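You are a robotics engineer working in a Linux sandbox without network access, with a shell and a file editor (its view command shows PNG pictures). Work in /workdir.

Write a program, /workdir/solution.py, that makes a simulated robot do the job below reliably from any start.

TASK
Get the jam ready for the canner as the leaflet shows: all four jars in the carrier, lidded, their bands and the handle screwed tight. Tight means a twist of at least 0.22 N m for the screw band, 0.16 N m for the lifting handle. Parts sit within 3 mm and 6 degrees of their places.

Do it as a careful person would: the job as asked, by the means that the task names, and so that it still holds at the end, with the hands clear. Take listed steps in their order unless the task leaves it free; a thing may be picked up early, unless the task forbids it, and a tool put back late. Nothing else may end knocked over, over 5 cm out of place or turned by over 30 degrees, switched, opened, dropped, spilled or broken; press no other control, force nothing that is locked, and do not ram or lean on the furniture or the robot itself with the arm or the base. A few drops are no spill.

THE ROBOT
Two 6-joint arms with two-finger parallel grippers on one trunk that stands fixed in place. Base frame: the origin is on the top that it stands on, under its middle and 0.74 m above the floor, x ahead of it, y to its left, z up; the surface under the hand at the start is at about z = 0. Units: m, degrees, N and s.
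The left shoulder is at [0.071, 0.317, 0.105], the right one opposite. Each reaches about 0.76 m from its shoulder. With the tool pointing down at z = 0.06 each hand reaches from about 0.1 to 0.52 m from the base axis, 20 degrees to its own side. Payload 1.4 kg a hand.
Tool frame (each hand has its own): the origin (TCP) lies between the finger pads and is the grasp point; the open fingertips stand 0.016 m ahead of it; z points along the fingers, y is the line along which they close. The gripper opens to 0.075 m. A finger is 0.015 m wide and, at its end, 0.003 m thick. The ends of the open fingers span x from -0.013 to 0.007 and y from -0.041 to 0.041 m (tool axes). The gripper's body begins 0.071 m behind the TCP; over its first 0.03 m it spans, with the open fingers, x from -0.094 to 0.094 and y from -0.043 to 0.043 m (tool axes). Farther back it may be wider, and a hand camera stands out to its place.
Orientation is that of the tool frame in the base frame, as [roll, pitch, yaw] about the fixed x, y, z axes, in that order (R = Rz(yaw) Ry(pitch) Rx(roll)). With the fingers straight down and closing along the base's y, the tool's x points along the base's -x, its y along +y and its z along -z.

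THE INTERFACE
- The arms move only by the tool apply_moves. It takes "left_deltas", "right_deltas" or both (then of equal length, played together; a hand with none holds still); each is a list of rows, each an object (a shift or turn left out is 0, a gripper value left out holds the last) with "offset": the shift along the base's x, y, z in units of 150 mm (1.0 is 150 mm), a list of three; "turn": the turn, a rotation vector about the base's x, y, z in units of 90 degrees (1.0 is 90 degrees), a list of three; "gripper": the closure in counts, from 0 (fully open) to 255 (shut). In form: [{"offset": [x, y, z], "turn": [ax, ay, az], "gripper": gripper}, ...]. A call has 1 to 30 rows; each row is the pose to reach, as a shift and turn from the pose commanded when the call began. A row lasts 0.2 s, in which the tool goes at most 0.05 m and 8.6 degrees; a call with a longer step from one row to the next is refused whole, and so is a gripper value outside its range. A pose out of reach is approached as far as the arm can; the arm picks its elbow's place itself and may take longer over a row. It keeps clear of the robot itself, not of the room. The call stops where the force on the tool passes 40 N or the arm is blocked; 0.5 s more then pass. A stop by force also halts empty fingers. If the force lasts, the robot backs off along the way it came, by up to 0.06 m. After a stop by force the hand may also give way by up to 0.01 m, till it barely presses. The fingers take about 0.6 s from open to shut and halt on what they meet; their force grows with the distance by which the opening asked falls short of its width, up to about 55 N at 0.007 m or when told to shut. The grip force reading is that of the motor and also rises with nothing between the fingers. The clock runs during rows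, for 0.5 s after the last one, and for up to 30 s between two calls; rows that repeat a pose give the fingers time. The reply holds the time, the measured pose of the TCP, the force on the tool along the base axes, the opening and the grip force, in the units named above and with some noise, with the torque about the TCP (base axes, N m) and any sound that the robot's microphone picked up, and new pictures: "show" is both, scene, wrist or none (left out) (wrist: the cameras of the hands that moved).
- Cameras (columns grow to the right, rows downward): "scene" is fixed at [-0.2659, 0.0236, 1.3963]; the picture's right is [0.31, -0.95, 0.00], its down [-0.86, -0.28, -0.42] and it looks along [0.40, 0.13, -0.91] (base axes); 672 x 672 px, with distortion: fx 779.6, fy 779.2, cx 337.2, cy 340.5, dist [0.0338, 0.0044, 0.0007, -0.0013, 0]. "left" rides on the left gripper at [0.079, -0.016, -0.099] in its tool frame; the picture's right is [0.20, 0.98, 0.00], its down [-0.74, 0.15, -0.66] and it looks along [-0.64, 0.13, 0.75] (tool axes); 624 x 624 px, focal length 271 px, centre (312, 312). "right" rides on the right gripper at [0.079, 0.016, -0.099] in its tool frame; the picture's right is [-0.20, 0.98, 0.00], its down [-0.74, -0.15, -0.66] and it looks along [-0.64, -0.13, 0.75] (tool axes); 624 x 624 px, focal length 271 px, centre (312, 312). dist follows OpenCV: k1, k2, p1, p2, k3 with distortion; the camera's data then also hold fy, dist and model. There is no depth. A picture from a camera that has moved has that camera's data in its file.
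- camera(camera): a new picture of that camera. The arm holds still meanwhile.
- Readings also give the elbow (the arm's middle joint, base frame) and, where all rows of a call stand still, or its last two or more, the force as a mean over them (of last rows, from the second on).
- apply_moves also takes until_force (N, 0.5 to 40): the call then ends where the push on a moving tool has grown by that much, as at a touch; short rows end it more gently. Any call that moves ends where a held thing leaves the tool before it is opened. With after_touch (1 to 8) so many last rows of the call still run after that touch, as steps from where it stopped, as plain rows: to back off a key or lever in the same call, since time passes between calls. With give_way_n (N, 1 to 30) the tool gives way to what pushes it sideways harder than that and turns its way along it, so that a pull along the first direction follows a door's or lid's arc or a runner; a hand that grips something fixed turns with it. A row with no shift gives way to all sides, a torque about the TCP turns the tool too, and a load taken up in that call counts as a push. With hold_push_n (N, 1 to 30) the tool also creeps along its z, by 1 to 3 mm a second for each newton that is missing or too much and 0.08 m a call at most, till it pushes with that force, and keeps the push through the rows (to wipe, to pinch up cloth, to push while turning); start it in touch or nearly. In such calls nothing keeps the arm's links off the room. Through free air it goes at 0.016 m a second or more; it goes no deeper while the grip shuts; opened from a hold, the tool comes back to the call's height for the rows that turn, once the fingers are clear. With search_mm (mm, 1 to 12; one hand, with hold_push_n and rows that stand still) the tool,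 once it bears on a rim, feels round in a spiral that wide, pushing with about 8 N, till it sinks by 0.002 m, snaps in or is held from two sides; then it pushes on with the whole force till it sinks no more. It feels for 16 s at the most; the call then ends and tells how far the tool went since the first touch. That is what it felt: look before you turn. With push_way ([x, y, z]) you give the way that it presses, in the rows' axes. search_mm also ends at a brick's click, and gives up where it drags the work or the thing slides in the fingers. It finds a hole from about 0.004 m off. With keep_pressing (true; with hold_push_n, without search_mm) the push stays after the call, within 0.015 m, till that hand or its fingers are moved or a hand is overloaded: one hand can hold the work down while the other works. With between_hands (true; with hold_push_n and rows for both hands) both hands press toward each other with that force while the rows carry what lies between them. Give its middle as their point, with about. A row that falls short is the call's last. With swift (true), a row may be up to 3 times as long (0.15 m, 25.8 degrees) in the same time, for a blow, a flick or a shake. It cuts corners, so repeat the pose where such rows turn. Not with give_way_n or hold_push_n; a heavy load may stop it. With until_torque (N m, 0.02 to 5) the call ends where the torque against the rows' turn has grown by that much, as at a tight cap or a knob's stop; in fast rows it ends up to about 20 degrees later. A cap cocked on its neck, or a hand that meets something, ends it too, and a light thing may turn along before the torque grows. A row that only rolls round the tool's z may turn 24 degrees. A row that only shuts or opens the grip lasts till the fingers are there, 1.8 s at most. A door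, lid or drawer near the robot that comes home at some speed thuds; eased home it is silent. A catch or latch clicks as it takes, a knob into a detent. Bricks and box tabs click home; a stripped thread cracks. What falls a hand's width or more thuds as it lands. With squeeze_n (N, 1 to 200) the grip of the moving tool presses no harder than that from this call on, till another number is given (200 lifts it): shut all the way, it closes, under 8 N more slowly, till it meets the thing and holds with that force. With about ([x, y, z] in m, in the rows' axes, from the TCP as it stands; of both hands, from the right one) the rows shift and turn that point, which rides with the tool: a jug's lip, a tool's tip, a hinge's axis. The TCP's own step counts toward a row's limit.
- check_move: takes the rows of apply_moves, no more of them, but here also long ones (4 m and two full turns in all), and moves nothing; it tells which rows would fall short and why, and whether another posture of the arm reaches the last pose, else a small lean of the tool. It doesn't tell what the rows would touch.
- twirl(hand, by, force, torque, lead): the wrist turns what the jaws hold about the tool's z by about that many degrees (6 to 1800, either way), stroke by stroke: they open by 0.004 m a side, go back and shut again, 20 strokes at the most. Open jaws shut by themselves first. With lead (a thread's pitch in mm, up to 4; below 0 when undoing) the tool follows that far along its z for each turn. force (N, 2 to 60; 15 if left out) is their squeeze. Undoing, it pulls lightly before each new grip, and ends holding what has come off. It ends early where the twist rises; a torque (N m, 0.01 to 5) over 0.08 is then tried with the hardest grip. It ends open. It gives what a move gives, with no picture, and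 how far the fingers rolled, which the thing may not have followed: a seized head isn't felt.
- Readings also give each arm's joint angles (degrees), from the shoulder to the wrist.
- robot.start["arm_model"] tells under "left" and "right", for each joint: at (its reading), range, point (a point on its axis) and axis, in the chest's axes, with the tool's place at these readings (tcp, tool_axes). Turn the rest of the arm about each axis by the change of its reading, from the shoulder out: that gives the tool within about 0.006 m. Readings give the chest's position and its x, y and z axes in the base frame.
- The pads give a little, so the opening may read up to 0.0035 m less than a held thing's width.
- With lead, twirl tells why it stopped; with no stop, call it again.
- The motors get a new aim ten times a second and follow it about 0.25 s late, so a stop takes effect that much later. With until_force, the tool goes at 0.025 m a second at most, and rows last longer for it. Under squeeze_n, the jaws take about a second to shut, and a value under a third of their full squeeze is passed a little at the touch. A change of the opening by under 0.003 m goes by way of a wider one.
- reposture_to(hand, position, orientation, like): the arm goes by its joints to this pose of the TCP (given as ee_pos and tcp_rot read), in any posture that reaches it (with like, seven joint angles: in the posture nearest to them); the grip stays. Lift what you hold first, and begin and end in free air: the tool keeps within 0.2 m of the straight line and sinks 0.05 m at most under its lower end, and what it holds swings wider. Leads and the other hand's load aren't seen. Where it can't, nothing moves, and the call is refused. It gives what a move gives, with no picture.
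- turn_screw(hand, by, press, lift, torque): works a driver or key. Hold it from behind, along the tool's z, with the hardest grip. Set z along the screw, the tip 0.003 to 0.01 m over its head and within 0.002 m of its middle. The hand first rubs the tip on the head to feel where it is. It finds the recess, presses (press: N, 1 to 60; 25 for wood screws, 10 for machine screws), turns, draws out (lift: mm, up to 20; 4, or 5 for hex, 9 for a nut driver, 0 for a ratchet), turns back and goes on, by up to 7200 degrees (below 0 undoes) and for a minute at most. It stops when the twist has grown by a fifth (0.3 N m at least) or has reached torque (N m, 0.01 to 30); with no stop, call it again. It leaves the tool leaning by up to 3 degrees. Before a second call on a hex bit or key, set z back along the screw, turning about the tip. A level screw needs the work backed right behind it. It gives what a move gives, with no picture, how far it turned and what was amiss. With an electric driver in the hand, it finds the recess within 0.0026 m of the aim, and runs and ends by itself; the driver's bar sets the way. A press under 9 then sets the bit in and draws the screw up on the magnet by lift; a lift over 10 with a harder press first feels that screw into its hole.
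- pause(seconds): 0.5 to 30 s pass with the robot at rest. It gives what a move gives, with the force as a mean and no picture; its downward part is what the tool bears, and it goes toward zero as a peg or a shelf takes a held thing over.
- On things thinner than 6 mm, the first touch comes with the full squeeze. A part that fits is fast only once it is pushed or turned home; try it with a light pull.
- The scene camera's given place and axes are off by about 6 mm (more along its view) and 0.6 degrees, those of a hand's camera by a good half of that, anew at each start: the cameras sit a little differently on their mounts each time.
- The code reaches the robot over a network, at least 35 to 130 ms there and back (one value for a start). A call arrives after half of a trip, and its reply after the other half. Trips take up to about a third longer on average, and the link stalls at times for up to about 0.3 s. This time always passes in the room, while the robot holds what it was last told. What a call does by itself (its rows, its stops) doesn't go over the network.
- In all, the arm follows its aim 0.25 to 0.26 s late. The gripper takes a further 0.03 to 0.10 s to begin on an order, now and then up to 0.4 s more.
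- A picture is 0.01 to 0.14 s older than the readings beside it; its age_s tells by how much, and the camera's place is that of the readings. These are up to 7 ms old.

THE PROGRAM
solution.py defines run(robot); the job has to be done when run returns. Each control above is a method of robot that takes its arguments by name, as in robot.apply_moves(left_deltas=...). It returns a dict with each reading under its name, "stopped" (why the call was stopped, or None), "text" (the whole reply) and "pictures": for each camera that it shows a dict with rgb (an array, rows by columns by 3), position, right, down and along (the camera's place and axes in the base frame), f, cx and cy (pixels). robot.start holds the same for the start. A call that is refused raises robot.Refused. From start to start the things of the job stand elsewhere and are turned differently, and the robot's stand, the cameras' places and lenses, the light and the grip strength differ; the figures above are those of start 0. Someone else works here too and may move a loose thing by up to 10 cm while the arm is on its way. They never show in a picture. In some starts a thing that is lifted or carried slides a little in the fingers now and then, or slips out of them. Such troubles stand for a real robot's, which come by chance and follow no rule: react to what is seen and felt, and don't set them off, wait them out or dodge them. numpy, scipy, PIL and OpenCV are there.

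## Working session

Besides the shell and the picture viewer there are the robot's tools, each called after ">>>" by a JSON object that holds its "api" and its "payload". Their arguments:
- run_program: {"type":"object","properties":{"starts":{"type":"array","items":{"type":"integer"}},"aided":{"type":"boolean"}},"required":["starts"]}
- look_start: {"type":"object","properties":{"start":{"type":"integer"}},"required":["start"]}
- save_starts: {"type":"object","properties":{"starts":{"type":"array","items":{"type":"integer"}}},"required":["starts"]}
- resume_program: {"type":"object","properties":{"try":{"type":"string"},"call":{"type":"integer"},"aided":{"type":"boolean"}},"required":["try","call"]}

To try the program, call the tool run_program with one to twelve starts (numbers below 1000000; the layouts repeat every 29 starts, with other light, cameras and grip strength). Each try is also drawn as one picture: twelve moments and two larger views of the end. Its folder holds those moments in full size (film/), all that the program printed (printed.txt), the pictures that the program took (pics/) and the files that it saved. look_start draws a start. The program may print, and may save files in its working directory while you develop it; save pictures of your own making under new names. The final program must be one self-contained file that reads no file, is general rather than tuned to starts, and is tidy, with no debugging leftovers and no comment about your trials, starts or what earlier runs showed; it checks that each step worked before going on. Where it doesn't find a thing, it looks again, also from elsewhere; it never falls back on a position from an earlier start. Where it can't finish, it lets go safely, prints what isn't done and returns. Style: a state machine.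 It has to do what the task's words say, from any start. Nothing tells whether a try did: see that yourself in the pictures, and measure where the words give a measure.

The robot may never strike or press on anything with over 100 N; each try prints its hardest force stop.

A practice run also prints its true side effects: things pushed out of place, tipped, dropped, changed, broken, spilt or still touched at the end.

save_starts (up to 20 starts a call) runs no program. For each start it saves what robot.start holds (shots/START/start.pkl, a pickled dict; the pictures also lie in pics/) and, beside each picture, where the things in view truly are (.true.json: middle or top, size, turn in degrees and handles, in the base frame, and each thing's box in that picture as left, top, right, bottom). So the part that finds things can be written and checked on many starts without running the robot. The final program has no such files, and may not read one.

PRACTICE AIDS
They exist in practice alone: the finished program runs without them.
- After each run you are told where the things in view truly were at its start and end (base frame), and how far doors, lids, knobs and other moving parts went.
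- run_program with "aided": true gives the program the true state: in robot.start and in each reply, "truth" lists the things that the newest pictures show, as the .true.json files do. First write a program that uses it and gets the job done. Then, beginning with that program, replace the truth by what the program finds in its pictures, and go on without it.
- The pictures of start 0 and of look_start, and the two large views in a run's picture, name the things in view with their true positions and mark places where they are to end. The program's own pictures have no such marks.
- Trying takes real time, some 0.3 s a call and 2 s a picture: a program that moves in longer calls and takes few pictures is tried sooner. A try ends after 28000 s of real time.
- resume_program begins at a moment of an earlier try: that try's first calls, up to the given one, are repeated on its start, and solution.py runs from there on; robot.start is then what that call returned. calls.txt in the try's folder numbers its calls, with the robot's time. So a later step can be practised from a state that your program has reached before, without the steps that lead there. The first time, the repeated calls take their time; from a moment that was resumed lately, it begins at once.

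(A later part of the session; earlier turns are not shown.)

```bash
cd /workdir/dev; cat s/e_plan.py
```

```text
# ---------------------------------------------------------------- planning

LEANS, ROLLS = rad([-34, -24, -12, 0, 8, 15, 22, 29, 35]), rad(np.arange(-130, 131, 10))
LIFT = 0.015        # how far a part is raised before it is carried off
RELAY_COST = 1.0    # the bother of setting a part down on the way
PUSH_BELOW = 0.038  # how far under the grip a side push must act for a jar not to tip
STEP = rad(10)      # between the headings of a stroke


@dataclass
class Errand:
    """One part's way from the table to its seat, or to a spot where it can be fetched better."""
    arm: Arm
    thing: Thing
    lean: float
    pick_heading: float
    place_heading: float
    seat: int = None
    spot: np.ndarray = None
    stroke: tuple = None    # the headings between which the hand can turn the part, clockwise, ...
    firm_stroke: tuple = None   # ... and those between which it can also push it ...
    side: float = 0.0       # ... with this force along the line of closing
    cost: float = 0.0
    attempts: int = 0
    turned: float = 0.0     # how far the part has been screwed on
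    caught: bool = False    # whether a pull has shown that its thread holds
    let_go: bool = False
    idle_twists: np.ndarray = None

    def run_left(self):
        """How far the part is still to be turned before the first firm stroke."""
        return self.thing.kind.thread.free_run - np.ptp(self.firm_stroke) - self.turned

    def hover(self):
        """How far over its target the part is brought before the last look."""
        return 0.012 + (0 if self.seat is None else self.thing.kind.entry - self.thing.kind.rest)


def grip_pose(kind, foot, heading, lean):
    axes = attitude(heading, lean)
    return foot + UP * kind.grip_height - axes[..., 2] * kind.pad, axes


def opening(kind):
    """How far the jaws stand open round a part."""
    return 2 * kind.radius + 0.018


def clear_of(kind):
    """The rise from gripping a part till the fingertips are just over it."""
    return kind.height - kind.grip_height + 0.016 - kind.pad + 0.01


def seat_wrench(arm, kind, q, press, side):
    """The force and torque at the TCP that push a seated part sideways and press it down as far as the shoulder bears."""
    axes = arm.pose(q)[1]
    push, unit = (np.concatenate([force, np.cross(axes[..., 2] * kind.pad - UP * PUSH_BELOW, force)], -1)
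                  for force in np.broadcast_arrays(side * axes[..., 1], -UP))
    most = (MOST_STRAIN[1] - arm.strain(q, push)[..., 1]) / abs(arm.strain(q, unit)[..., 1])
    return push + np.minimum(press, most)[..., None] * unit


def reach_cost(arm, point):
    """An arm that is stretched out is less exact and less strong."""
    return (max(span(point - arm.base) - 0.36, 0) / 0.08) ** 2


def stance_of(arm, position, axes):
    """A pose as its radius and bearing from the arm's base, its height, its roll from that bearing and its lean."""
    heading, lean = heading_and_lean(axes)
    offset = position - arm.base
    return np.array([span(offset), bearing(offset), position[2], wrap(heading - bearing(offset)), lean])


def pose_of(arm, stance):
    radius, angle, height, roll, lean = np.moveaxis(np.asarray(stance), -1, 0)
    return arm.base + polar(radius, angle, height), attitude(angle + roll, lean)


def hand_balls(arm, width, load=None):
    """The hand, and the part that it holds as (kind, foot, axes), as balls in tool axes: x, y, z and radius."""
    balls = [(0.08, -0.018 * arm.side, -0.096, 0.018), (0.045, -0.008 * arm.side, -0.106, 0.012), (-0.044, 0, -0.14, 0.035)]
    balls += [(x, y, -0.086, 0.016) for x in (-0.08, -0.056, -0.032, -0.008) for y in (-0.03, 0, 0.03)]
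    for side, part in product((1, -1), np.linspace(0, 1, 6)):
        corners = finger_corners(width, side)
        back, back_outside, front, front_outside = corners[:4] + part * (corners[4:] - corners[:4])
        balls += [(*point, 0) for point in (back, back_outside, front, front_outside, (back_outside + front) / 2)]
    if load:
        kind, foot, axes = load
        points = np.vstack([polar(radius, np.arange(10) * np.pi / 5, height) for radius, height in kind.rings])
        balls += [(*point, 0) for point in foot + points @ axes.T]
        balls += [(*(foot + axes[:, 2] * height), 0.007) for height in np.linspace(0.007, kind.height - 0.007, 5)]
    return np.array(balls)


def own_room(arm, q, balls):
    """The hand's distance from where the robot would stop it before its own arm and that arm's foot."""
    (shoulder, elbow, _, _, position), axes = chain(arm.base, np.nan_to_num(q))
    hand = position[..., None, :] + balls[:, :3] @ undo(axes)
    gaps = [norm(hand - (shoulder + part * (elbow - shoulder))[..., None, :], axis=-1) - radius
            for part, radius in ((0, 0.053), (0.25, 0.04), (0.5, 0.04), (0.75, 0.04))]
    return (np.min([*gaps, (abs(hand - arm.base) - [0.041, 0.107, 0.075]).max(-1)], 0) - balls[:, 3]).min(-1)


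def raised(arm, stance, height):
    """The stance moved straight up to that height, or as far as the arm reaches."""
    stances = np.tile(stance, (21, 1))
    stances[:, 2] = np.linspace(stance[2], max(height, stance[2]), 21)
    return stances[np.cumprod(margin(arm.joints(*pose_of(arm, stances[1:]))) > 4).sum()]


def leg(arm, start, goal, by_joints=False):
    """Joint angles on the way from one stance to another, the last twice so that the corner isn't cut."""
    out, round_, up, roll, lean = goal - start
    count = max(norm([out, round_ * max(start[0], goal[0]), up]) / 0.024, norm([round_ + roll, lean]) / rad(6), abs(round_) / rad(5))
    parts = np.r_[np.linspace(0, 1, int(count) + 2)[1:], 1][:, None] if count > 0.05 else np.zeros((0, 1))
    if by_joints:
        first, last = arm.joints(*pose_of(arm, [start, goal]))
        return first + parts * (last - first)
    return arm.joints(*pose_of(arm, start + parts * (goal - start)))


class Planner:
    """Finds grips, routes and errands that the arms can reach and that keep clear of everything."""

    def __init__(self, world):
        self.world, self.liked_roll, self.setbacks = world, 0.0, Counter()

    def room(self, arm, position, axes, balls, but=None):
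        """For each pose, the least distance of the hand and arm from all else; negative if it can't be reached."""
        q = arm.joints(position, axes)
        shoulder, elbow, forearm, wrist, _ = chain(arm.base, np.nan_to_num(q))[0]
        links = [a + part * (b - a) for a, b in ((shoulder, elbow), (elbow, forearm), (forearm, wrist))
                 for part in (0.25, 0.5, 0.75, 1)]
        hand = position[..., None, :] + balls[:, :3] @ undo(axes)
        points, radii = np.concatenate([hand, np.stack(links, -2)], -2), np.r_[balls[:, 3], [0.035] * len(links)]
        gaps = np.full(points.shape[:-1], 1.0)
        for x, y, radius, height in [*self.world.posts(but), (arm.base[0], -arm.base[1], 0.07, 1)]:
            aside = np.sqrt((points[..., 0] - x) ** 2 + (points[..., 1] - y) ** 2) - radius
            gaps = np.minimum(gaps, np.maximum(aside, points[..., 2] - height))
        if self.world.leaflet:
            edge, turn = self.world.leaflet
            depth, along, height = np.moveaxis((points - edge) @ about(2, turn), -1, 0)
            before = height * np.sin(LEAFLET_LEAN) - depth * np.cos(LEAFLET_LEAN)
            gaps = np.minimum(gaps, np.max([before, abs(along) - LEAFLET_WIDTH / 2, height - LEAFLET_HEIGHT], 0) - 0.008)
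        return np.where(margin(q) > 3, np.minimum((gaps - radii).min(-1), own_room(arm, q, balls)), -1.0)

    def route(self, arm, start, goal, load=None, but=None):
        """Joint angles from one stance to another: up, across and down, and with a load no higher than need be; or None.

        Where the wrist can't keep a level line of closing all the way, an empty hand goes across by its joints.
        """
        balls = hand_balls(arm, 2 * load[0].radius if load else arm.width, load)
        needed = np.clip(self.room(arm, *pose_of(arm, [start, goal]), balls, but).min() - 0.002, -0.05, 0.006)
        lowest = max(start[2], goal[2], 0.045 + norm(load[1]) if load else 0.165)
        best, cheapest = None, np.inf
        for by_joints, height in product([False] if load else [False, True], lowest + np.array([0, 0.015, 0.03, 0.05, 0.075, 0.1])):
            ends = [raised(arm, stance, height) for stance in (start, goal)]
            for radius in (None, 0.2, 0.28, 0.36):
                bends = [[radius, angle, height, 0 if by_joints else roll, lean if load else max(lean, rad(22))]
                         for _, angle, _, roll, lean in ends if radius]
                stops = np.array([ends[0], *bends, ends[1]])
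                across = [leg(arm, a, b, by_joints) for a, b in zip(stops, stops[1:])]
                path = np.vstack([leg(arm, start, ends[0]), *across, leg(arm, ends[1], goal), arm.joints(*pose_of(arm, goal))])
                positions, axes = arm.pose(path)
                steps = norm(np.diff(positions, axis=0, prepend=[pose_of(arm, start)[0]]), axis=1)
                if steps.sum() + by_joints < cheapest:
                    gaps = self.room(arm, positions, axes, balls, but)
                    cost = (steps * (1 + (np.clip(0.025 - gaps, 0, None) / 0.005) ** 2)).sum() + by_joints
                    sinks = arm.pose(np.vstack(across))[0][:, 2].min(initial=1) < stops[:, 2].min() - 0.015
                    if gaps.min() > needed and not sinks and cost < cheapest:
                        best, cheapest = path, cost
        return best

    def lookout(self, arm, point, roll, lean=None, height=0.21):
        """The free stance, higher than all the parts, from which the hand's camera has a point of the table best in view."""
        lean = np.interp(span(point - arm.base), [0.2, 0.5], rad([9, 25])) if lean is None else lean
        stances = np.array(list(product(np.linspace(0.17, 0.35, 7), rad(np.arange(-80, 81, 5)),
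                                        np.linspace(0.165, height, 4), [roll], [lean])))
        position, axes = pose_of(arm, stances)
        way, sight = point - position - axes @ arm.mount[0], axes @ arm.mount[1] @ [0, -0.37, 0.93]
        costs = norm(way / norm(way, axis=1, keepdims=True) - sight, axis=1) - 4 * stances[:, 2]
        return stances[(costs + 9 * (self.room(arm, position, axes, hand_balls(arm, arm.width)) < 0.025)).argmin()]

    def grips(self, arm, kind, foot):
        """For each lean, how awkward it is to grip a part standing there, and the best heading to do it from."""
        headings = bearing(foot - arm.base) + ROLLS
        position, axes = grip_pose(kind, foot + UP * np.array([0, clear_of(kind)])[:, None, None, None], headings, LEANS[:, None])
        spare = margin(arm.joints(position, axes)).min(0)
        least = self.room(arm, position, axes, hand_balls(arm, opening(kind)), foot).min(0) if spare.max() > 3 else spare * 0
        costs = (4 * np.clip(1 - least / 0.02, 0, 1) ** 2 + 2 * np.clip(1 - spare / 12, 0, 1)
                 + 0.4 * (ROLLS - self.liked_roll) ** 2 + 5 * (LEANS[:, None] - rad(15)) ** 2)
        costs[(least < 0.004) | (spare < 4.3)] = np.inf
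        return costs.min(1), headings[costs.argmin(1)]

    def can_grip(self, errand):
        """Whether the hand still has room to go down on the errand's part."""
        arm, kind, foot = errand.arm, errand.thing.kind, self.world.foot(errand.thing)
        poses = grip_pose(kind, foot + UP * np.array([[0], [clear_of(kind)]]), errand.pick_heading, errand.lean)
        return self.room(arm, *poses, hand_balls(arm, opening(kind)), foot).min() > 0.002

    def strokes(self, arm, kind, foot, lean):
        """How the hand can screw a part on, as fields of an errand, or None."""
        headings = bearing(foot - arm.base) + np.arange(9, -10, -1) * STEP
        position, axes = grip_pose(kind, foot, headings, lean)
        q, balls = arm.joints(position, axes), hand_balls(arm, opening(kind))
        free = (self.room(arm, position, axes, balls, foot) > 0.008) & (margin(q) > 6)

        def longest_run(press, side, most):
            strain = arm.strain(q, seat_wrench(arm, kind, q, press, side))
            loads = np.nan_to_num(abs(strain / MOST_STRAIN), nan=9)
            able = free & (own_room(arm, q + strain, balls) > 0.008) & (margin(q + strain) > 2) & (loads.max(1) < 1.01)
            runs = [np.arange(first, min(first + most + 1, first + np.cumprod(able[first:]).sum())) for first in range(len(q))]
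            run = max(runs, key=lambda run: len(run) - (loads[run] ** 2).sum() / 100)
            return len(run) - (loads[run] ** 2).sum() / 100, tuple(headings[run[[0, -1]]]) if len(run) > 5 else None, side

        stroke = longest_run(kind.thread.press, 0, 18)[1]
        _, firm_stroke, side = max((longest_run(kind.thread.firm_press, way * kind.thread.side, 9) for way in (1, -1)),
                                   key=lambda run: run[0])
        return stroke and firm_stroke and {"stroke": stroke, "firm_stroke": firm_stroke, "side": side}

    def seatings(self, arm, kind):
        """The ways for an arm to put a part on the carrier: cost, number of the lean and the errand's second half."""
        ways, feet = [], {number: self.world.seat(kind, number) + UP * kind.rest for number in self.world.empty_seats(kind)}
        for number, foot in feet.items():
            far_first = 15 * max(span(other - arm.base) - span(foot - arm.base) for other in feet.values()) * (kind is JAR)
            for lean, (cost, heading) in enumerate(zip(*self.grips(arm, kind, foot))):
                ending = {"place_heading": heading, "seat": number}
                if kind.thread and np.isfinite(cost):
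                    strokes = self.strokes(arm, kind, foot, LEANS[lean])
                    cost += 3 / np.ptp(strokes["stroke"]) + 1 / np.ptp(strokes["firm_stroke"]) if strokes else np.inf
                    ending.update(strokes or {})
                if np.isfinite(cost):
                    ways.append((cost + far_first + reach_cost(arm, foot), lean, ending))
        return ways

    def settings(self, arm, kind, spot):
        """The same for putting it down on the table."""
        return [(cost, lean, {"place_heading": heading, "spot": spot})
                for lean, (cost, heading) in enumerate(zip(*self.grips(arm, kind, spot))) if np.isfinite(cost)]

    def easiest(self, things, endings):
        """The easiest errand for one of these parts that has a route, of the endings listed by arm; or None."""
        errands = []
        for thing, (arm, ways) in product(things, endings.items()):
            source = self.world.foot(thing)
            costs, headings = self.grips(arm, thing.kind, source)
            for cost, lean, ending in ways:
                errand = Errand(arm, thing, LEANS[lean], headings[lean], **ending)
                errand.cost = (cost + costs[lean] + reach_cost(arm, source) / 4 + 2 * span(source - self.target(errand))
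                               - 3 * thing.clearest + self.setbacks[thing.kind, arm, errand.lean])
                errands += [errand] if np.isfinite(errand.cost) else []
        for errand in sorted(errands, key=lambda errand: errand.cost)[:24]:
            arm, kind, source = errand.arm, errand.thing.kind, self.world.foot(errand.thing)
            position, axes = grip_pose(kind, source, errand.pick_heading, errand.lean)
            over = grip_pose(kind, self.target(errand) + UP * errand.hover(), errand.place_heading, errand.lean)
            if self.route(arm, stance_of(arm, position + UP * LIFT, axes), stance_of(arm, *over),
                          (kind, axes.T @ (source - position), axes.T), source) is not None:
                return errand
        return None

    def target(self, errand):
        kind = errand.thing.kind
        return errand.spot if errand.seat is None else self.world.seat(kind, errand.seat) + UP * kind.rest

    def free_spots(self, arms):
        """A few spots of bare table with room around them, the handiest for these arms first."""
        bare = cv2.distanceTransform(np.uint8(self.world.bare), cv2.DIST_L2, 3)[::4, ::4] * CELL
        spots, chosen = GRID[::4, ::4], []
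        gaps = np.min([bare] + [span(spots - [x, y, 0]) - radius for x, y, radius, _ in self.world.posts()], 0)
        costs = np.max([abs(span(spots - arm.base) - 0.29) for arm in arms], 0) + 2 * np.clip(0.08 - gaps, 0, None)
        usable = (gaps > 0.045) & (spots[..., 0] > 0.1)
        for spot in spots[usable][np.argsort(costs[usable])][:300]:
            if len(chosen) < 5 and all(span(spot - other) > 0.05 for other in chosen):
                chosen.append(spot)
        return chosen

    def errand(self, kind):
        """Take a part of this kind to the carrier or, if that is easier, first to a handier spot; or None."""
        things, arms = self.world.parts(kind), self.world.arms
        seatings = {arm: self.seatings(arm, kind) for arm in arms}
        errands = [self.easiest(things, seatings)]
        for group in (arms, arms[:1], arms[1:]):
            for spot in self.free_spots(group):
                picks = {arm: self.grips(arm, kind, spot)[0] + reach_cost(arm, spot) / 4 + 2 * span(spot - self.world.centre())
                         for arm in arms}
                onward = min((cost + picks[arm][lean] for arm in arms for cost, lean, _ in seatings[arm]), default=np.inf)
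                if np.isfinite(onward) and (relay := self.easiest(things, {arm: self.settings(arm, kind, spot) for arm in group})):
                    relay.cost += onward + RELAY_COST
                    errands.append(relay)
        return min(filter(None, errands), key=lambda errand: errand.cost, default=None)

    def redirect(self, errand, to_seat):
        """The errand with a new ending for the part in the hand: on a seat again, or else on the table."""
        arm, kind = errand.arm, errand.thing.kind
        ways = self.seatings(arm, kind) if to_seat else []
        if not any(LEANS[lean] == errand.lean for _, lean, _ in ways):
            spots = self.free_spots([arm]) + ([] if errand.thing.level else [self.world.foot(errand.thing)])
            ways = [way for spot in spots for way in self.settings(arm, kind, spot)]
        endings = [ending for _, lean, ending in sorted(ways, key=lambda way: way[0]) if LEANS[lean] == errand.lean]
        if not endings:
            return errand
        ending = endings[0 if "seat" in endings[0] else errand.attempts % len(endings)]
        return replace(errand, **{"seat": None, "spot": None, "stroke": None, **ending})
```

```bash
cd /workdir/dev; cat s/f_job.py
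```

```text
# ---------------------------------------------------------------- the job

MOST_ATTEMPTS, MOST_TROUBLES, MOST_ERRANDS = 4, 30, 70
MOST_IDLE_TWIST = 0.25


class Job:
    """The state machine: each state is a method that returns the next one."""

    def __init__(self, robot):
        self.robot, self.world = robot, World(robot)
        self.planner = Planner(self.world)
        self.errand, self.active, self.doubts = None, None, []
        self.troubles = self.errands = self.surveys = self.given_up = 0

    def run(self):
        state = self.start
        while state:
            try:
                state = state()
            except (Trouble, self.robot.Refused) as trouble:
                print(f"{state.__name__}: {trouble}")
                self.troubles += 1
                self.planner.liked_roll = rad([0, 50, -50][self.troubles % 3])
                state = self.recover if self.troubles < MOST_TROUBLES + 2 * MOST_ATTEMPTS else self.report

    # -- moving and looking

    def travel(self, arm, stance, **options):
        """Go to a stance by a clear route; the other arm makes way first."""
        world = self.world
        if self.active not in (None, arm):
            self.park()
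        self.active = arm
        way = self.planner.route(arm, stance_of(arm, *arm.pose()), stance, world.held and (world.held, *world.in_hand()))
        if way is None:
            raise Trouble(f"no clear route for the {arm.name} arm")
        world.belief.loosen(arm.errors[6:9], [0.0004] * 3)
        return arm.follow(way, **options)

    def park(self):
        self.travel(self.active, np.array([0.25, rad(65) * self.active.side, 0.24, 0, rad(25)]))
        self.active = None

    def observe(self, arm, reply):
        view = View(arm, reply["pictures"][arm.name])
        self.world.find_carrier(view)
        if self.world.carrier_seen_in and not self.world.held:
            self.world.map_table(view)
        return view

    def look_from(self, arm, stance):
        return self.observe(arm, self.travel(arm, stance, hold=3, show="wrist"))

    def rise(self, arm, height, **options):
        """Go straight up by that much, or as far as the arm reaches, and look."""
        stance = stance_of(arm, *arm.pose())
        return self.observe(arm, arm.line(*pose_of(arm, raised(arm, stance, stance[2] + height)), hold=3, show="wrist", **options))

    def lookouts(self, roll):
        """Stances from which the two hands see the whole table."""
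        for arm in sorted(self.world.arms, key=lambda arm: arm is not self.active):
            for radius, angle in ((0.2, -60), (0.55, -45), (0.55, 0), (0.2, 0), (0.2, 60), (0.55, 45)):
                yield arm, self.planner.lookout(arm, arm.base + polar(radius, rad(angle) * arm.side), roll, height=0.25)

    def pose_for(self, foot, turned=0.0):
        """The tool's pose that has the held part upright with its foot there, and turned on clockwise by that much."""
        offset, turn = self.world.in_hand()
        axes = about(2, self.errand.place_heading - turned) @ turn.T
        return foot - axes @ offset, axes

    def holds(self, arm, kind):
        return abs(arm.width - 2 * kind.radius + 0.001) < 0.004

    def shut_on(self, arm, kind, squeeze):
        arm.shut(squeeze)
        if not self.holds(arm, kind):
            raise Trouble(f"the jaws didn't close on the {kind.name}")

    def turn(self, angle, press=0.0, side=0.0, pace=rad(5)):
        """Turn the hand clockwise about the seated part's axis; with a press, that screws the part on."""
        errand, arm, kind = self.errand, self.errand.arm, self.errand.thing.kind
        height = max(kind.rest - kind.thread.pitch * errand.turned / rad(360), kind.home)
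        foot = at(self.planner.target(errand), self.world.carried(*arm.pose())[0][2] if press else height)
        path = arm.joints(*self.pose_for(foot, np.linspace(0, angle, int(abs(angle) / pace) + 2 if angle else 6)[1:]))
        errand.place_heading -= angle
        errand.turned += max(angle, 0) if press else 0
        arm.follow(path, seat_wrench(arm, kind, path[-1], press, side), hold=0)

    # -- states: finding things

    def start(self):
        for arm in self.world.arms:
            position, _ = arm.pose()
            arm.line(at(position, 0.21), attitude(bearing(position - arm.base), rad(25)))
        for self.active in self.world.arms:
            self.park()
        return self.seek_carrier

    def seek_carrier(self):
        for roll in rad([0, 50, -50]):
            for arm, stance in self.lookouts(roll):
                self.world.find_carrier(View(arm, self.travel(arm, stance, hold=3, show="wrist")["pictures"][arm.name]))
                if self.world.carrier_seen_in:
                    return self.calibrate
        print("The carrier is nowhere to be seen.")
        return self.finish

    def calibrate(self):
        """Each hand looks at the carrier from several sides, which shows the errors of its arm."""
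        for arm in sorted(self.world.arms, key=lambda arm: span(self.world.centre() - arm.base)):
            for roll, lean in ((0, None), (65, None), (0, rad(34)), (-65, None), (0, rad(9))):
                reply = self.travel(arm, self.planner.lookout(arm, self.world.centre(), rad(roll), lean), hold=3, show="wrist")
                self.world.find_carrier(View(arm, reply["pictures"][arm.name]))
        if not self.world.attuned:
            raise Trouble("the carrier's dots weren't made out")
        return self.survey

    def survey(self):
        """Look the table over; while parts are missing, again from other sides."""
        for roll in rad([0, 55, -55]):
            for arm, stance in self.lookouts(roll):
                self.look_from(arm, stance)
                if self.surveys and not self.world.missing():
                    return self.choose
            self.surveys += 1
            self.world.find_leaflet()
            if not self.world.missing():
                break
        self.given_up = self.world.missing()
        return self.choose

    def choose(self):
        kind = next((kind for kind in PARTS if self.world.empty_seats(kind)), None)
        self.errand, self.errands = None, self.errands + 1
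        if kind is None or self.troubles >= MOST_TROUBLES or self.errands > MOST_ERRANDS:
            return self.finish
        if self.world.missing() > self.given_up:
            return self.survey
        self.errand = self.planner.errand(kind)
        if self.errand is None:
            print(f"No {kind.name} is in sight and within reach.")
            return self.finish
        return self.approach

    # -- states: one errand

    def approach(self):
        """Go over the part and look, go lower and look again: it may have been moved."""
        errand, world = self.errand, self.world
        arm, thing, kind = errand.arm, errand.thing, errand.thing.kind
        planned = world.foot(thing)
        arm.open(opening(kind))
        for low in (False, True):
            position, axes = grip_pose(kind, world.foot(thing) + UP * clear_of(kind), errand.pick_heading, errand.lean)
            world.belief.loosen(thing.index, [0.003, 0.003])
            if low:
                view = self.observe(arm, arm.line(position, axes, hold=3, show="wrist"))
            else:
                view = self.look_from(arm, raised(arm, stance_of(arm, position, axes), max(0.165, position[2] + 0.04)))
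            if thing.seen_in is not view:
                world.forget(thing)
                if world.missing() > self.given_up:
                    raise Trouble(f"the {kind.name} isn't where it was")
                return self.choose
            if span(world.foot(thing) - planned) > 0.012 or not self.planner.can_grip(errand):
                return self.choose
        return self.grasp

    def grasp(self):
        errand, world = self.errand, self.world
        arm, kind = errand.arm, errand.thing.kind
        position, axes = grip_pose(kind, world.foot(errand.thing), errand.pick_heading, errand.lean)
        arm.settle(position + UP * clear_of(kind), axes, (0.002, 0.002, 0.005))
        arm.line(position, axes, step=0.008)
        arm.settle(position, axes, (0.0012, 0.0012, 0.0015))
        self.shut_on(arm, kind, kind.squeeze)
        world.take(arm, errand.thing)
        return self.regrip if errand.turned else self.lift

    def lift(self):
        arm, kind = self.errand.arm, self.world.held
        self.world.find_held(self.rise(arm, LIFT, step=0.005, wrench=[0, 0, kind.weight, 0, 0, 0]))
        return self.carry

    def carry(self):
        errand, arm = self.errand, self.errand.arm
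        view = self.look_from(arm, stance_of(arm, *self.pose_for(self.planner.target(errand) + UP * errand.hover())))
        if not self.holds(arm, self.world.held):
            raise Trouble(f"the {self.world.held.name} has left the hand")
        self.world.find_held(view)
        return self.place

    def place(self):
        """Set the part down with a light press; its height tells whether it has gone in."""
        errand, world = self.errand, self.world
        arm, kind, target = errand.arm, world.held, self.planner.target(errand)
        above = self.pose_for(target + UP * (errand.hover() - 0.007))
        arm.line(*above, step=0.004)
        arm.settle(*above, (0.0007, 0.0007, 0.003) if errand.spot is None else (0.003,) * 3)
        arm.line(*self.pose_for(target + UP * (errand.hover() - 0.013)), step=0.003, hold=0)
        arm.line(*self.pose_for(target - UP * 0.001), step=0.003, rows=3, wrench=[0, 0, -3, 0, 0, 0])
        short = world.carried(*arm.pose())[0][2] - target[2]
        if errand.spot is None and short > max(0.0025, (kind.entry - kind.rest) / 4):
            raise Trouble(f"the {kind.name} doesn't go in")
        return self.engage if errand.stroke else self.release

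    def engage(self):
        """Turn the part back on its thread to where the stroke begins, and grip it hard."""
        errand = self.errand
        self.turn(min(errand.place_heading - errand.stroke[0], 0), press=3)
        self.shut_on(errand.arm, errand.thing.kind, 200)
        return self.screw

    def screw(self):
        """One stroke of the free run."""
        errand, thread = self.errand, self.errand.thing.kind.thread
        self.turn(0, thread.press)
        self.turn(min(errand.place_heading - errand.stroke[1], errand.run_left()), thread.press)
        self.turn(0)
        return self.tug

    def tug(self):
        """The handle would topple if let go before its thread has caught: try it with a light pull."""
        errand, arm = self.errand, self.errand.arm
        if errand.thing.kind is HANDLE and not errand.caught:
            position, axes = arm.pose()
            arm.line(position + UP * 0.007, axes, step=0.003)
            if arm.pose()[0][2] > position[2] + 0.004:
                errand.turned = 0.0
                raise Trouble("the handle's thread hasn't caught")
            errand.caught = True
            self.turn(0)
        return self.regrip

    def regrip(self):
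        """Open, go back to where the next stroke begins and grip again."""
        errand, arm, kind = self.errand, self.errand.arm, self.errand.thing.kind
        firm = errand.run_left() < 3 * STEP
        arm.open(opening(kind))
        self.world.hold(kind, UP * kind.pad, errand.lean)
        self.turn(errand.place_heading - (errand.firm_stroke if firm else errand.stroke)[0], pace=rad(7))
        self.shut_on(arm, kind, 200)
        return self.tighten if firm else self.screw

    def tighten(self):
        """One firm stroke, in short steps. In the first one the part still runs freely, which shows what the twist
        reads by itself at each heading; the part is tight once the twist stays well over that."""
        errand, arm, thread = self.errand, self.errand.arm, self.errand.thing.kind.thread
        press, twists, tight = thread.firm_press - errand.attempts, [], False
        self.turn(0, press, errand.side)
        while errand.place_heading - errand.firm_stroke[1] > STEP / 2 and not tight:
            self.turn(STEP, press, errand.side, pace=rad(3.5))
            twists.append(arm.moment[2])
            if errand.idle_twists is not None:
                tight = (twists - errand.idle_twists[:len(twists)])[-3:].sum() / 3 >= thread.tight
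        self.turn(0)
        if errand.idle_twists is None:
            errand.idle_twists = np.minimum(twists, MOST_IDLE_TWIST)
        if not tight and errand.turned < thread.free_run + rad(400):
            return self.regrip
        if not tight:
            self.doubts.append(f"a {errand.thing.kind.name} may not be tight")
        return self.release

    def release(self):
        errand, arm = self.errand, self.errand.arm
        errand.let_go, self.world.held = True, None
        arm.line(*arm.pose(), rows=2, wrench=np.zeros(6))
        arm.open(opening(errand.thing.kind))
        return self.check

    def check(self):
        """Draw the hand up and see that the part sits straight on its seat; in doubt, look from other sides too."""
        errand, arm, kind = self.errand, self.errand.arm, self.errand.thing.kind
        view, there = self.rise(arm, clear_of(kind) + 0.015, step=0.01), False
        if errand.seat is None:
            return self.choose
        for roll in (None, 50, -50):
            if roll:
                view = self.look_from(arm, self.planner.lookout(arm, self.planner.target(errand), rad(roll)))
            foot = at(self.planner.target(errand), kind.home)
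            if view.shows(kind, foot):
                there = True
                if kind is JAR or not view.crooked(kind, foot):
                    self.world.seated[kind].add(errand.seat)
                    return self.choose
        print(f"The {kind.name} {'sits crooked' if there else 'is not'} on its seat.")
        if not there:
            return self.choose
        return self.refit if errand.attempts < MOST_ATTEMPTS else self.finish

    # -- states: when something is amiss, and the end

    def refit(self):
        """Go back to a part that sits crooked, to place it anew or to screw it on further."""
        errand, arm, kind = self.errand, self.errand.arm, self.errand.thing.kind
        foot = at(self.planner.target(errand), kind.home)
        errand.thing = Thing(kind, self.world.belief.add(foot[:2], [0.002, 0.002]), level=kind.home)
        errand.pick_heading, errand.let_go = errand.place_heading, False
        errand.attempts += 1
        self.travel(arm, stance_of(arm, *grip_pose(kind, foot + UP * clear_of(kind), errand.pick_heading, errand.lean)))
        return self.grasp

    def recover(self):
        """After a trouble: screw on, or try again with the part in the hand, or put it down, or look for it."""
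        errand, world = self.errand, self.world
        if errand is None or self.active is not errand.arm:
            if self.active:
                self.rise(self.active, 0.02)
            return self.finish if self.troubles >= MOST_TROUBLES else self.choose if world.attuned else self.seek_carrier
        arm, kind = errand.arm, errand.thing.kind
        errand.attempts += 1
        self.planner.setbacks[kind, arm, errand.lean] += 1
        hopeful = errand.attempts < MOST_ATTEMPTS and self.troubles < MOST_TROUBLES
        if world.held and errand.turned:
            short = wrap(heading_and_lean(arm.pose()[1])[0] - errand.place_heading)
            errand.place_heading, errand.turned = errand.place_heading + short, errand.turned - max(short, 0)
            if hopeful:
                return self.tug
        elif world.held and self.holds(arm, kind):
            world.find_held(self.rise(arm, errand.hover(), step=0.005, wrench=[0, 0, kind.weight, 0, 0, 0]))
            self.errand = self.planner.redirect(errand, to_seat=hopeful and errand.seat is not None)
            return self.carry
        arm.wrench, world.held = np.zeros(6), None
        arm.open(opening(kind))
        if errand.let_go and hopeful:
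            return self.check
        self.errand, below = None, at(arm.pose()[0], 0)
        self.rise(arm, clear_of(kind) + 0.015, step=0.01)
        if errand.turned:
            return self.finish
        self.look_from(arm, self.planner.lookout(arm, below, self.planner.liked_roll))
        return self.choose

    def finish(self):
        self.errand = None
        if self.active:
            self.park()
        return self.report

    def report(self):
        left = [f"{len(self.world.empty_seats(kind))} {kind.name}(s) not in place"
                for kind in PARTS if self.world.empty_seats(kind)] + self.doubts
        print("Not done: " + ", ".join(left) if left else "The jam is ready for the canner.")


def run(robot):
    Job(robot).run()
```

```bash
cd /workdir/dev; cat dbg.py; cat build.sh res.sh; cat mock.py; cat x.py
```

```text
# ================= debugging tail (development only)
import pickle,builtins,traceback,base64,zlib,os,time as _time,copy
np.set_printoptions(precision=1,suppress=True,linewidth=220)
_out=open('out.txt','w');_log=[];_T={};_G={'calls':0,'time':0,'views':[],'last':None}
def dp(*a): builtins.print(*a,file=_out,flush=True)
def print(*a): builtins.print(*a);dp('!!',*a)
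TN={'jar carrier':CARRIER,'jam jar':JAR,'jar lid':LID,'screw band':BAND,'lifting handle':HANDLE}
def tr(kind,p):
    c=[t for t in (_G['last'] or {}).get('truth',[]) if TN.get(t['name']) is kind]
    if not c: return None
    t=min(c,key=lambda t:span(np.array(t['centre'])-p));f=np.array(t['centre'])-UP*{CARRIER:.013,JAR:.035,LID:.0075,BAND:.0105,HANDLE:.062}[kind]
    return (f,t['tilt'],t['yaw']) if span(f-p)<.06 else None
class Spy:
    def __init__(s,r): s.r=r;s.Refused=r.Refused;s.start=r.start
    def __getattr__(s,n):
        def f(**k):
            _G['calls']+=1;o=getattr(s.r,n)(**k)
            if 'time' in o and 'left_ee_pos' in o: _G['time']=o['time']
            if o.get('pictures'): _G['last']=o
            _log.append((n,k,{x:v for x,v in o.items() if x!='pictures'}))
            ex=[l for l in o['text'].split('\n') if l.strip() and not l.startswith(('left_','right_','chest','time','left joints','right joints','truth','picture'))]
            if ex and not (len(ex)==1 and ex[0].startswith('stops so far')): dp('    text',_G['calls'],ex)
            return o
        return f
_V=View.__init__
def _vi(s,arm,pic):
    _V(s,arm,pic);_G['views'].append(dict(call=_G['calls'],hand=arm.name,q=s.q,width=arm.width,jpg=cv2.imencode('.png',pic['rgb'][:440])[1] if KEEP else None,f=pic['f'],truth=_G['last'].get('truth'),x=arm.belief.x.copy(),state=_G.get('state'),mount=arm.mount,table=arm.table_colour,job=_G['info']()))
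View.__init__=_vi
def truth_seat(kind,n,W):
    c=tr(CARRIER,W.centre())
    if c is None: return None
    S=[at(c[0],0)+polar(0 if kind is HANDLE else .066,rad(c[2]+45+90*k)) for k in range(4)]
    return min(S,key=lambda s:span(s-W.seat(kind,n)))
def snap(job,state):
    W=job.world;keep=[(t,t.seen_in) for t in W.loose];j=copy.copy(job)
    class P(pickle.Pickler):
        def persistent_id(s,o): return 'robot' if isinstance(o,Spy) else 'view' if isinstance(o,View) else ('kind',o.name) if isinstance(o,Kind) else ('cls',o.__name__) if isinstance(o,type) and o.__name__ in('Job','World','Arm','Belief','Planner','Errand','Thing') else None
    import io;b=io.BytesIO();P(b).dump(job)
    open(f"snap_{_G['calls']:04d}_{state}.b64",'w').write(base64.b64encode(zlib.compress(b.getvalue())).decode())
def unsnap(s,robot):
    class U(pickle.Unpickler):
        def persistent_load(s,p): return robot if p=='robot' else 'view' if p=='view' else globals()[p[1]] if p[0]=='cls' else globals()[p[1].upper()]
    import io;return U(io.BytesIO(zlib.decompress(base64.b64decode(s)))).load()
def wrap_state(name):
    f=getattr(Job,name)
    def g(s):
        _G['state']=name;W=s.world
        if name in('choose','engage','carry','tighten'): snap(s,name)
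        if STOP and STOP(s,name): return None
        n=f(s);e=s.errand;m=''
        try:
            if name=='calibrate' or name=='survey':
                for a in W.arms:
                    x=W.belief.x[a.errors];sd=np.sqrt(np.diag(W.belief.cov)[a.errors]);m+=f'\n   {a.name[0]} {deg(x[:6])} {x[6:12]*1e3} sd {deg(sd[:6])} {sd[6:12]*1e3}'
                m+=f'\n   missing {W.missing()} n {len(W.loose)} C {W.centre()*1e3} leaflet {W.leaflet and (W.leaflet[0]*1e3,deg(W.leaflet[1]))}'
            elif name=='choose' and e and n==s.approach:
                f0=W.foot(e.thing);t=s.planner.target(e);a=e.arm
                m=f'=== {e.thing.kind.name} {a.name} lean {deg(e.lean):.0f} from {f0[:2]*1e3} r{span(f0-a.base)*1e3:.0f} roll {deg(e.pick_heading-bearing(f0-a.base)):.0f} to {e.seat} {t[:2]*1e3} r{span(t-a.base)*1e3:.0f} roll {deg(e.place_heading-bearing(t-a.base)):.0f} stroke {e.stroke and deg(np.array([*e.stroke,*e.firm_stroke])-bearing(t-a.base))} {e.side} cost {e.cost:.1f}'
            elif name=='approach':
                t=tr(e.thing.kind,W.foot(e.thing));m=f'seen-true {t and (W.foot(e.thing)-t[0])*1e3}'
            elif name in('lift','carry') and W.held:
                p,R=W.carried(*e.arm.pose());t=tr(W.held,p);g=W.belief.x[W.grip]
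                m=f'w {e.arm.width} grip {g[:3]*1e3} tilt {deg(g[3:5]-[0,e.lean])} sd {np.sqrt(np.diag(W.belief.cov)[W.grip[:3]])*1e3} held {_G.get("held")}'
                if t:
                    if name=='carry' and e.seat is not None and (S:=truth_seat(W.held,e.seat,W)) is not None: m+=f' REL {((p-W.seat(W.held,e.seat))-(t[0]-S))*1e3} dots {W.dots_seen_in is _G["view"]} car {W.carrier_seen_in is _G["view"]}'
                    else: m+=f' abs {(p-t[0])*1e3}'
                    m+=f' truetilt {t[1]}'
            elif name=='place' and W.held:
                m=f'off {(W.carried(*e.arm.pose())[0]-s.planner.target(e))*1e3} F {e.arm.force} -> {n.__name__}'
            elif name=='check' and e.seat is not None:
                k=e.thing.kind;p=at(s.planner.target(e),k.home);t=tr(k,p);S=truth_seat(k,e.seat,W);M=_G.pop('M',None)
                m=f'share {_G.pop("sh",None)} measured {M and (M[0]*1e3,round(float(deg(M[1])),1))} true {t and S is not None and ((t[0]-at(S,k.home))*1e3,t[1])} {yaws(s)}'
            elif name in('screw','regrip','tighten','engage'):
                m=f'turned {deg(e.turned):.0f} w {e.arm.width} '+' '.join(_G.pop('tw',[]))
            elif name=='tug': m=f'{_G.pop("ln",None)}'
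            elif name=='recover': m=f'-> {n.__name__}'
        except Exception: m=traceback.format_exc()
        dp(f"[{_G['calls']} {_G['time']:.0f}s] {name}",m)
        return n
    g.__name__=name;setattr(Job,name,g)
for _n in ('start seek_carrier calibrate survey choose approach grasp lift carry place engage screw tug regrip tighten release check refit recover finish '+MORE).split(): wrap_state(_n)
_fh=World.find_held
def _fh2(s,v): _G['view']=v;r=_fh(s,v);_G['held']=r;return r
World.find_held=_fh2
def yaws(s):
    e=s.errand;k=e.thing.kind
    if not k.thread: return ''
    p=s.planner.target(e);a=tr(k,p);b=tr(JAR if k is BAND else CARRIER,p)
    return f'yaw {a and a[2]} below {b and b[2]} diff {a and b and (a[2]-b[2])%360}'
_turn=Job.turn
def _turn2(s,angle,press=0,side=0,**k):
    a=s.errand.arm;K=s.errand.thing.kind
    if YAWS and _G['state']=='tighten' and not press and 'truth' in _G['last']:
        s.robot.camera(camera=a.name);p=s.planner.target(s.errand);c=tr(CARRIER,s.world.centre());j=tr(JAR,p);S=truth_seat(K,s.errand.seat,s.world)
        _G.setdefault('tw',[]).append(yaws(s)+f' car {c and (c[0][:2]*1e3,c[2])} jar {j and S is not None and ((j[0]-S)*1e3,j[1])} gaps {deg(a.aim-a.q)}')
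    _turn(s,angle,press,side,**k)
    if press>5:
        off=(s.world.carried(*a.pose())[0]-s.planner.target(s.errand))*1e3
        _G.setdefault('tw',[]).append(f'[{deg(s.errand.turned):.0f} {a.force[2]:.0f}/{span(a.force):.0f} M{a.moment[2]:.2f} z{off[2]:.0f}]')
Job.turn=_turn2
_me=View.measure
def _me2(s,k,f): _G['M']=_me(s,k,f);return _G['M']
View.measure=_me2
_sh=View.shows
def _sh2(s,k,f): _G['sh']=round(float(s.share(s.colours[k.colour],f+UP*k.grip_height,k.radius)),2);return _sh(s,k,f)
View.shows=_sh2
_ln=Arm.line
def _ln2(s,p,R,*a,**k):
    z=s.pose()[0][2];r=_ln(s,p,R,*a,**k)
    if _G['state']=='tug': _G['ln']=(round((s.pose()[0][2]-z)*1e3,1),s.force)
    return r
Arm.line=_ln2
_settle=Arm.settle
def _settle2(s,p,R,w):
    c=_G['calls'];e0=(s.pose()[0]-p)*1e3;_settle(s,p,R,w)
    if VERB or _G['calls']-c>3: dp('     settle',e0,'->',(s.pose()[0]-p)*1e3,deg(rotvec(s.pose()[1]@R.T)),_G['calls']-c)
Arm.settle=_settle2
def run(robot):
    spy=Spy(robot);_G['last']=robot.start
    try:
        if SNAP:
            _G['calls']=CALL0;job=unsnap(SNAP,spy);job.__dict__.setdefault('doubts',[]);first=getattr(job,FIRST);job.start=first
            for a in job.world.arms: a.read(robot.start)
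        else: job=Job(spy)
        _G['info']=lambda:(job.errand and job.errand.thing.kind.name,job.errand and job.errand.seat,job.world.held and job.world.held.name)
        if HOOK: HOOK(job)
        job.run()
    except Exception: dp(traceback.format_exc());raise
    finally: pickle.dump((_log,_G['views']),open('log.pkl','wb'));dp('END calls',_G['calls'],'time',_G['time'],'cpu',_time.process_time())
#!/bin/bash
# build.sh            -> final file;  build.sh dev [extra.py] -> with the debugging tail
cd /workdir/dev
cat s/a_geom.py s/a2_kinds.py s/b_arm.py s/c_view.py s/d_world.py s/e_plan.py s/f_job.py > ../solution.py
if [ "$1" = dev ]; then
  echo "KEEP=True;YAWS=VERB=False;SNAP=STOP=HOOK=None;MORE=''" >> ../solution.py
  [ -n "$2" ] && cat "$2" >> ../solution.py
  cat dbg.py >> ../solution.py
fi
python -m py_compile ../solution.py && wc -l ../solution.py
#!/bin/bash
# res.sh RUN CALL STATE [extra.py]: build a program that goes on from that snapshot
cd /workdir/dev
f=$(printf "../runs/$1/snap_%04d_$3.b64" $2)
{ echo "SNAP='$(cat $f)';FIRST='$3';CALL0=$2;VERB=False;YAWS=True"; [ -n "$4" ] && cat $4; } > xr.py
./build.sh dev xr.py
# flow test of the state machine on an ideal fake robot, perception stubbed, with injected stops
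import sys,random,collections
sys.argv,ARGS=sys.argv[:1],sys.argv[1:]
exec(open('pl1.py').read().split("if __name__")[0]);exec(open('s/f_job.py').read())
class Fake:
    class Refused(Exception): pass
    def __init__(s,p):
        s.start=st;s.p=p;s.n=0;s.w={h:.075 for h in('left','right')}
        s.pose={h:(np.array(st[h+'_ee_pos']),Rotation.from_euler('xyz',st[h+'_tcp_rot'],degrees=True).as_matrix()) for h in('left','right')}
        s.cmd=dict(s.pose)
    def reply(s,stop=None):
        o=dict(st);o.update(stopped=stop,text='');e=s.job.errand
        for h,(p,R) in s.pose.items():
            o[h+'_ee_pos']=list(p);o[h+'_tcp_rot']=list(Rotation.from_matrix(R).as_euler('xyz',degrees=True));o[h+'_grip_width']=s.w[h]
            o[h+'_moment']=[0,0,.33 if e and e.thing.kind.thread and e.turned>e.thing.kind.thread.free_run+1 else .05];o[h+'_ft_force']=[0,0,30]
        return o
    def reposture_to(s,hand,**k): s.cmd[hand]=s.pose[hand];return s.reply()
    def apply_moves(s,show='none',squeeze_n=None,**k):
        (h,rows),=k.items();h=h.split('_')[0];s.n+=1;p,R=s.cmd[h];assert len(rows)<=30;lp,lR=p,R
        for r in rows:
            P,RR=p+np.array(r['offset'])*.15,rot(np.array(r['turn'])*rad(90))@R
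            if norm(P-lp)>.05 or norm(rotvec(RR@lR.T))>rad(8.6): raise s.Refused('step')
            lp,lR=P,RR
            if 'gripper' in r: s.w[h]=max(.075*(1-r['gripper']/255),2*s.job.errand.thing.kind.radius-.001 if r['gripper']==255 else 0)
        s.cmd[h]=lp,lR;a=[a for a in s.job.world.arms if a.name==h][0];q=inverse(a.base,lp,lR)-a.strain(a.q,a.wrench);d=q-a.q
        s.pose[h]=forward(a.base,a.q+np.sign(d)*np.maximum(abs(d)-friction_lag(a.base,q,d),0))
        if random.random()<s.p:
            if random.random()<.15 and s.job.world.held and not s.job.errand.turned:
                s.w[h]=0;W=s.job.world;W.loose.append(s.job.errand.thing)
            return s.reply('force')
        return s.reply()
class V:
    def __init__(s,arm,pic): pass
    def shows(s,k,f): return True
    def crooked(s,k,f): return random.random()<PC
View=V
def fc(s,v): s.carrier_seen_in=s.dots_seen_in=v
def mt(s,v):
    for t in s.loose: t.seen_in=v
World.find_carrier=fc;World.map_table=mt;World.find_held=lambda s,v:True;World.find_leaflet=lambda s:None
_rel=Job.release
def release(s):
    e=s.errand
    if e.seat is None: s.world.loose.append(Thing(e.thing.kind,s.world.belief.add(e.spot[:2],[0,0])))
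    return _rel(s)
Job.release=release
k,p,PC=int(ARGS[0]),float(ARGS[1]),float(ARGS[2]);random.seed(int(ARGS[3]) if len(ARGS)>3 else 0)
r=Fake(p);j=Job(r);j.world=world_of(k);j.planner.world=j.world;r.job=j
for a in j.world.arms: a.robot=r
C=collections.Counter()
for n in 'choose approach grasp lift carry place engage screw tug regrip tighten release check refit recover finish'.split():
    def w(n,f=getattr(Job,n)):
        def g(s):
            C[n]+=1
            if n=='tug': s.errand.caught=s.errand.caught or random.random()<.6
            return f(s)
        g.__name__=n;setattr(Job,n,g)
    w(n)
j.run();print(r.n,dict(C))
VERB=True;YAWS=True
```

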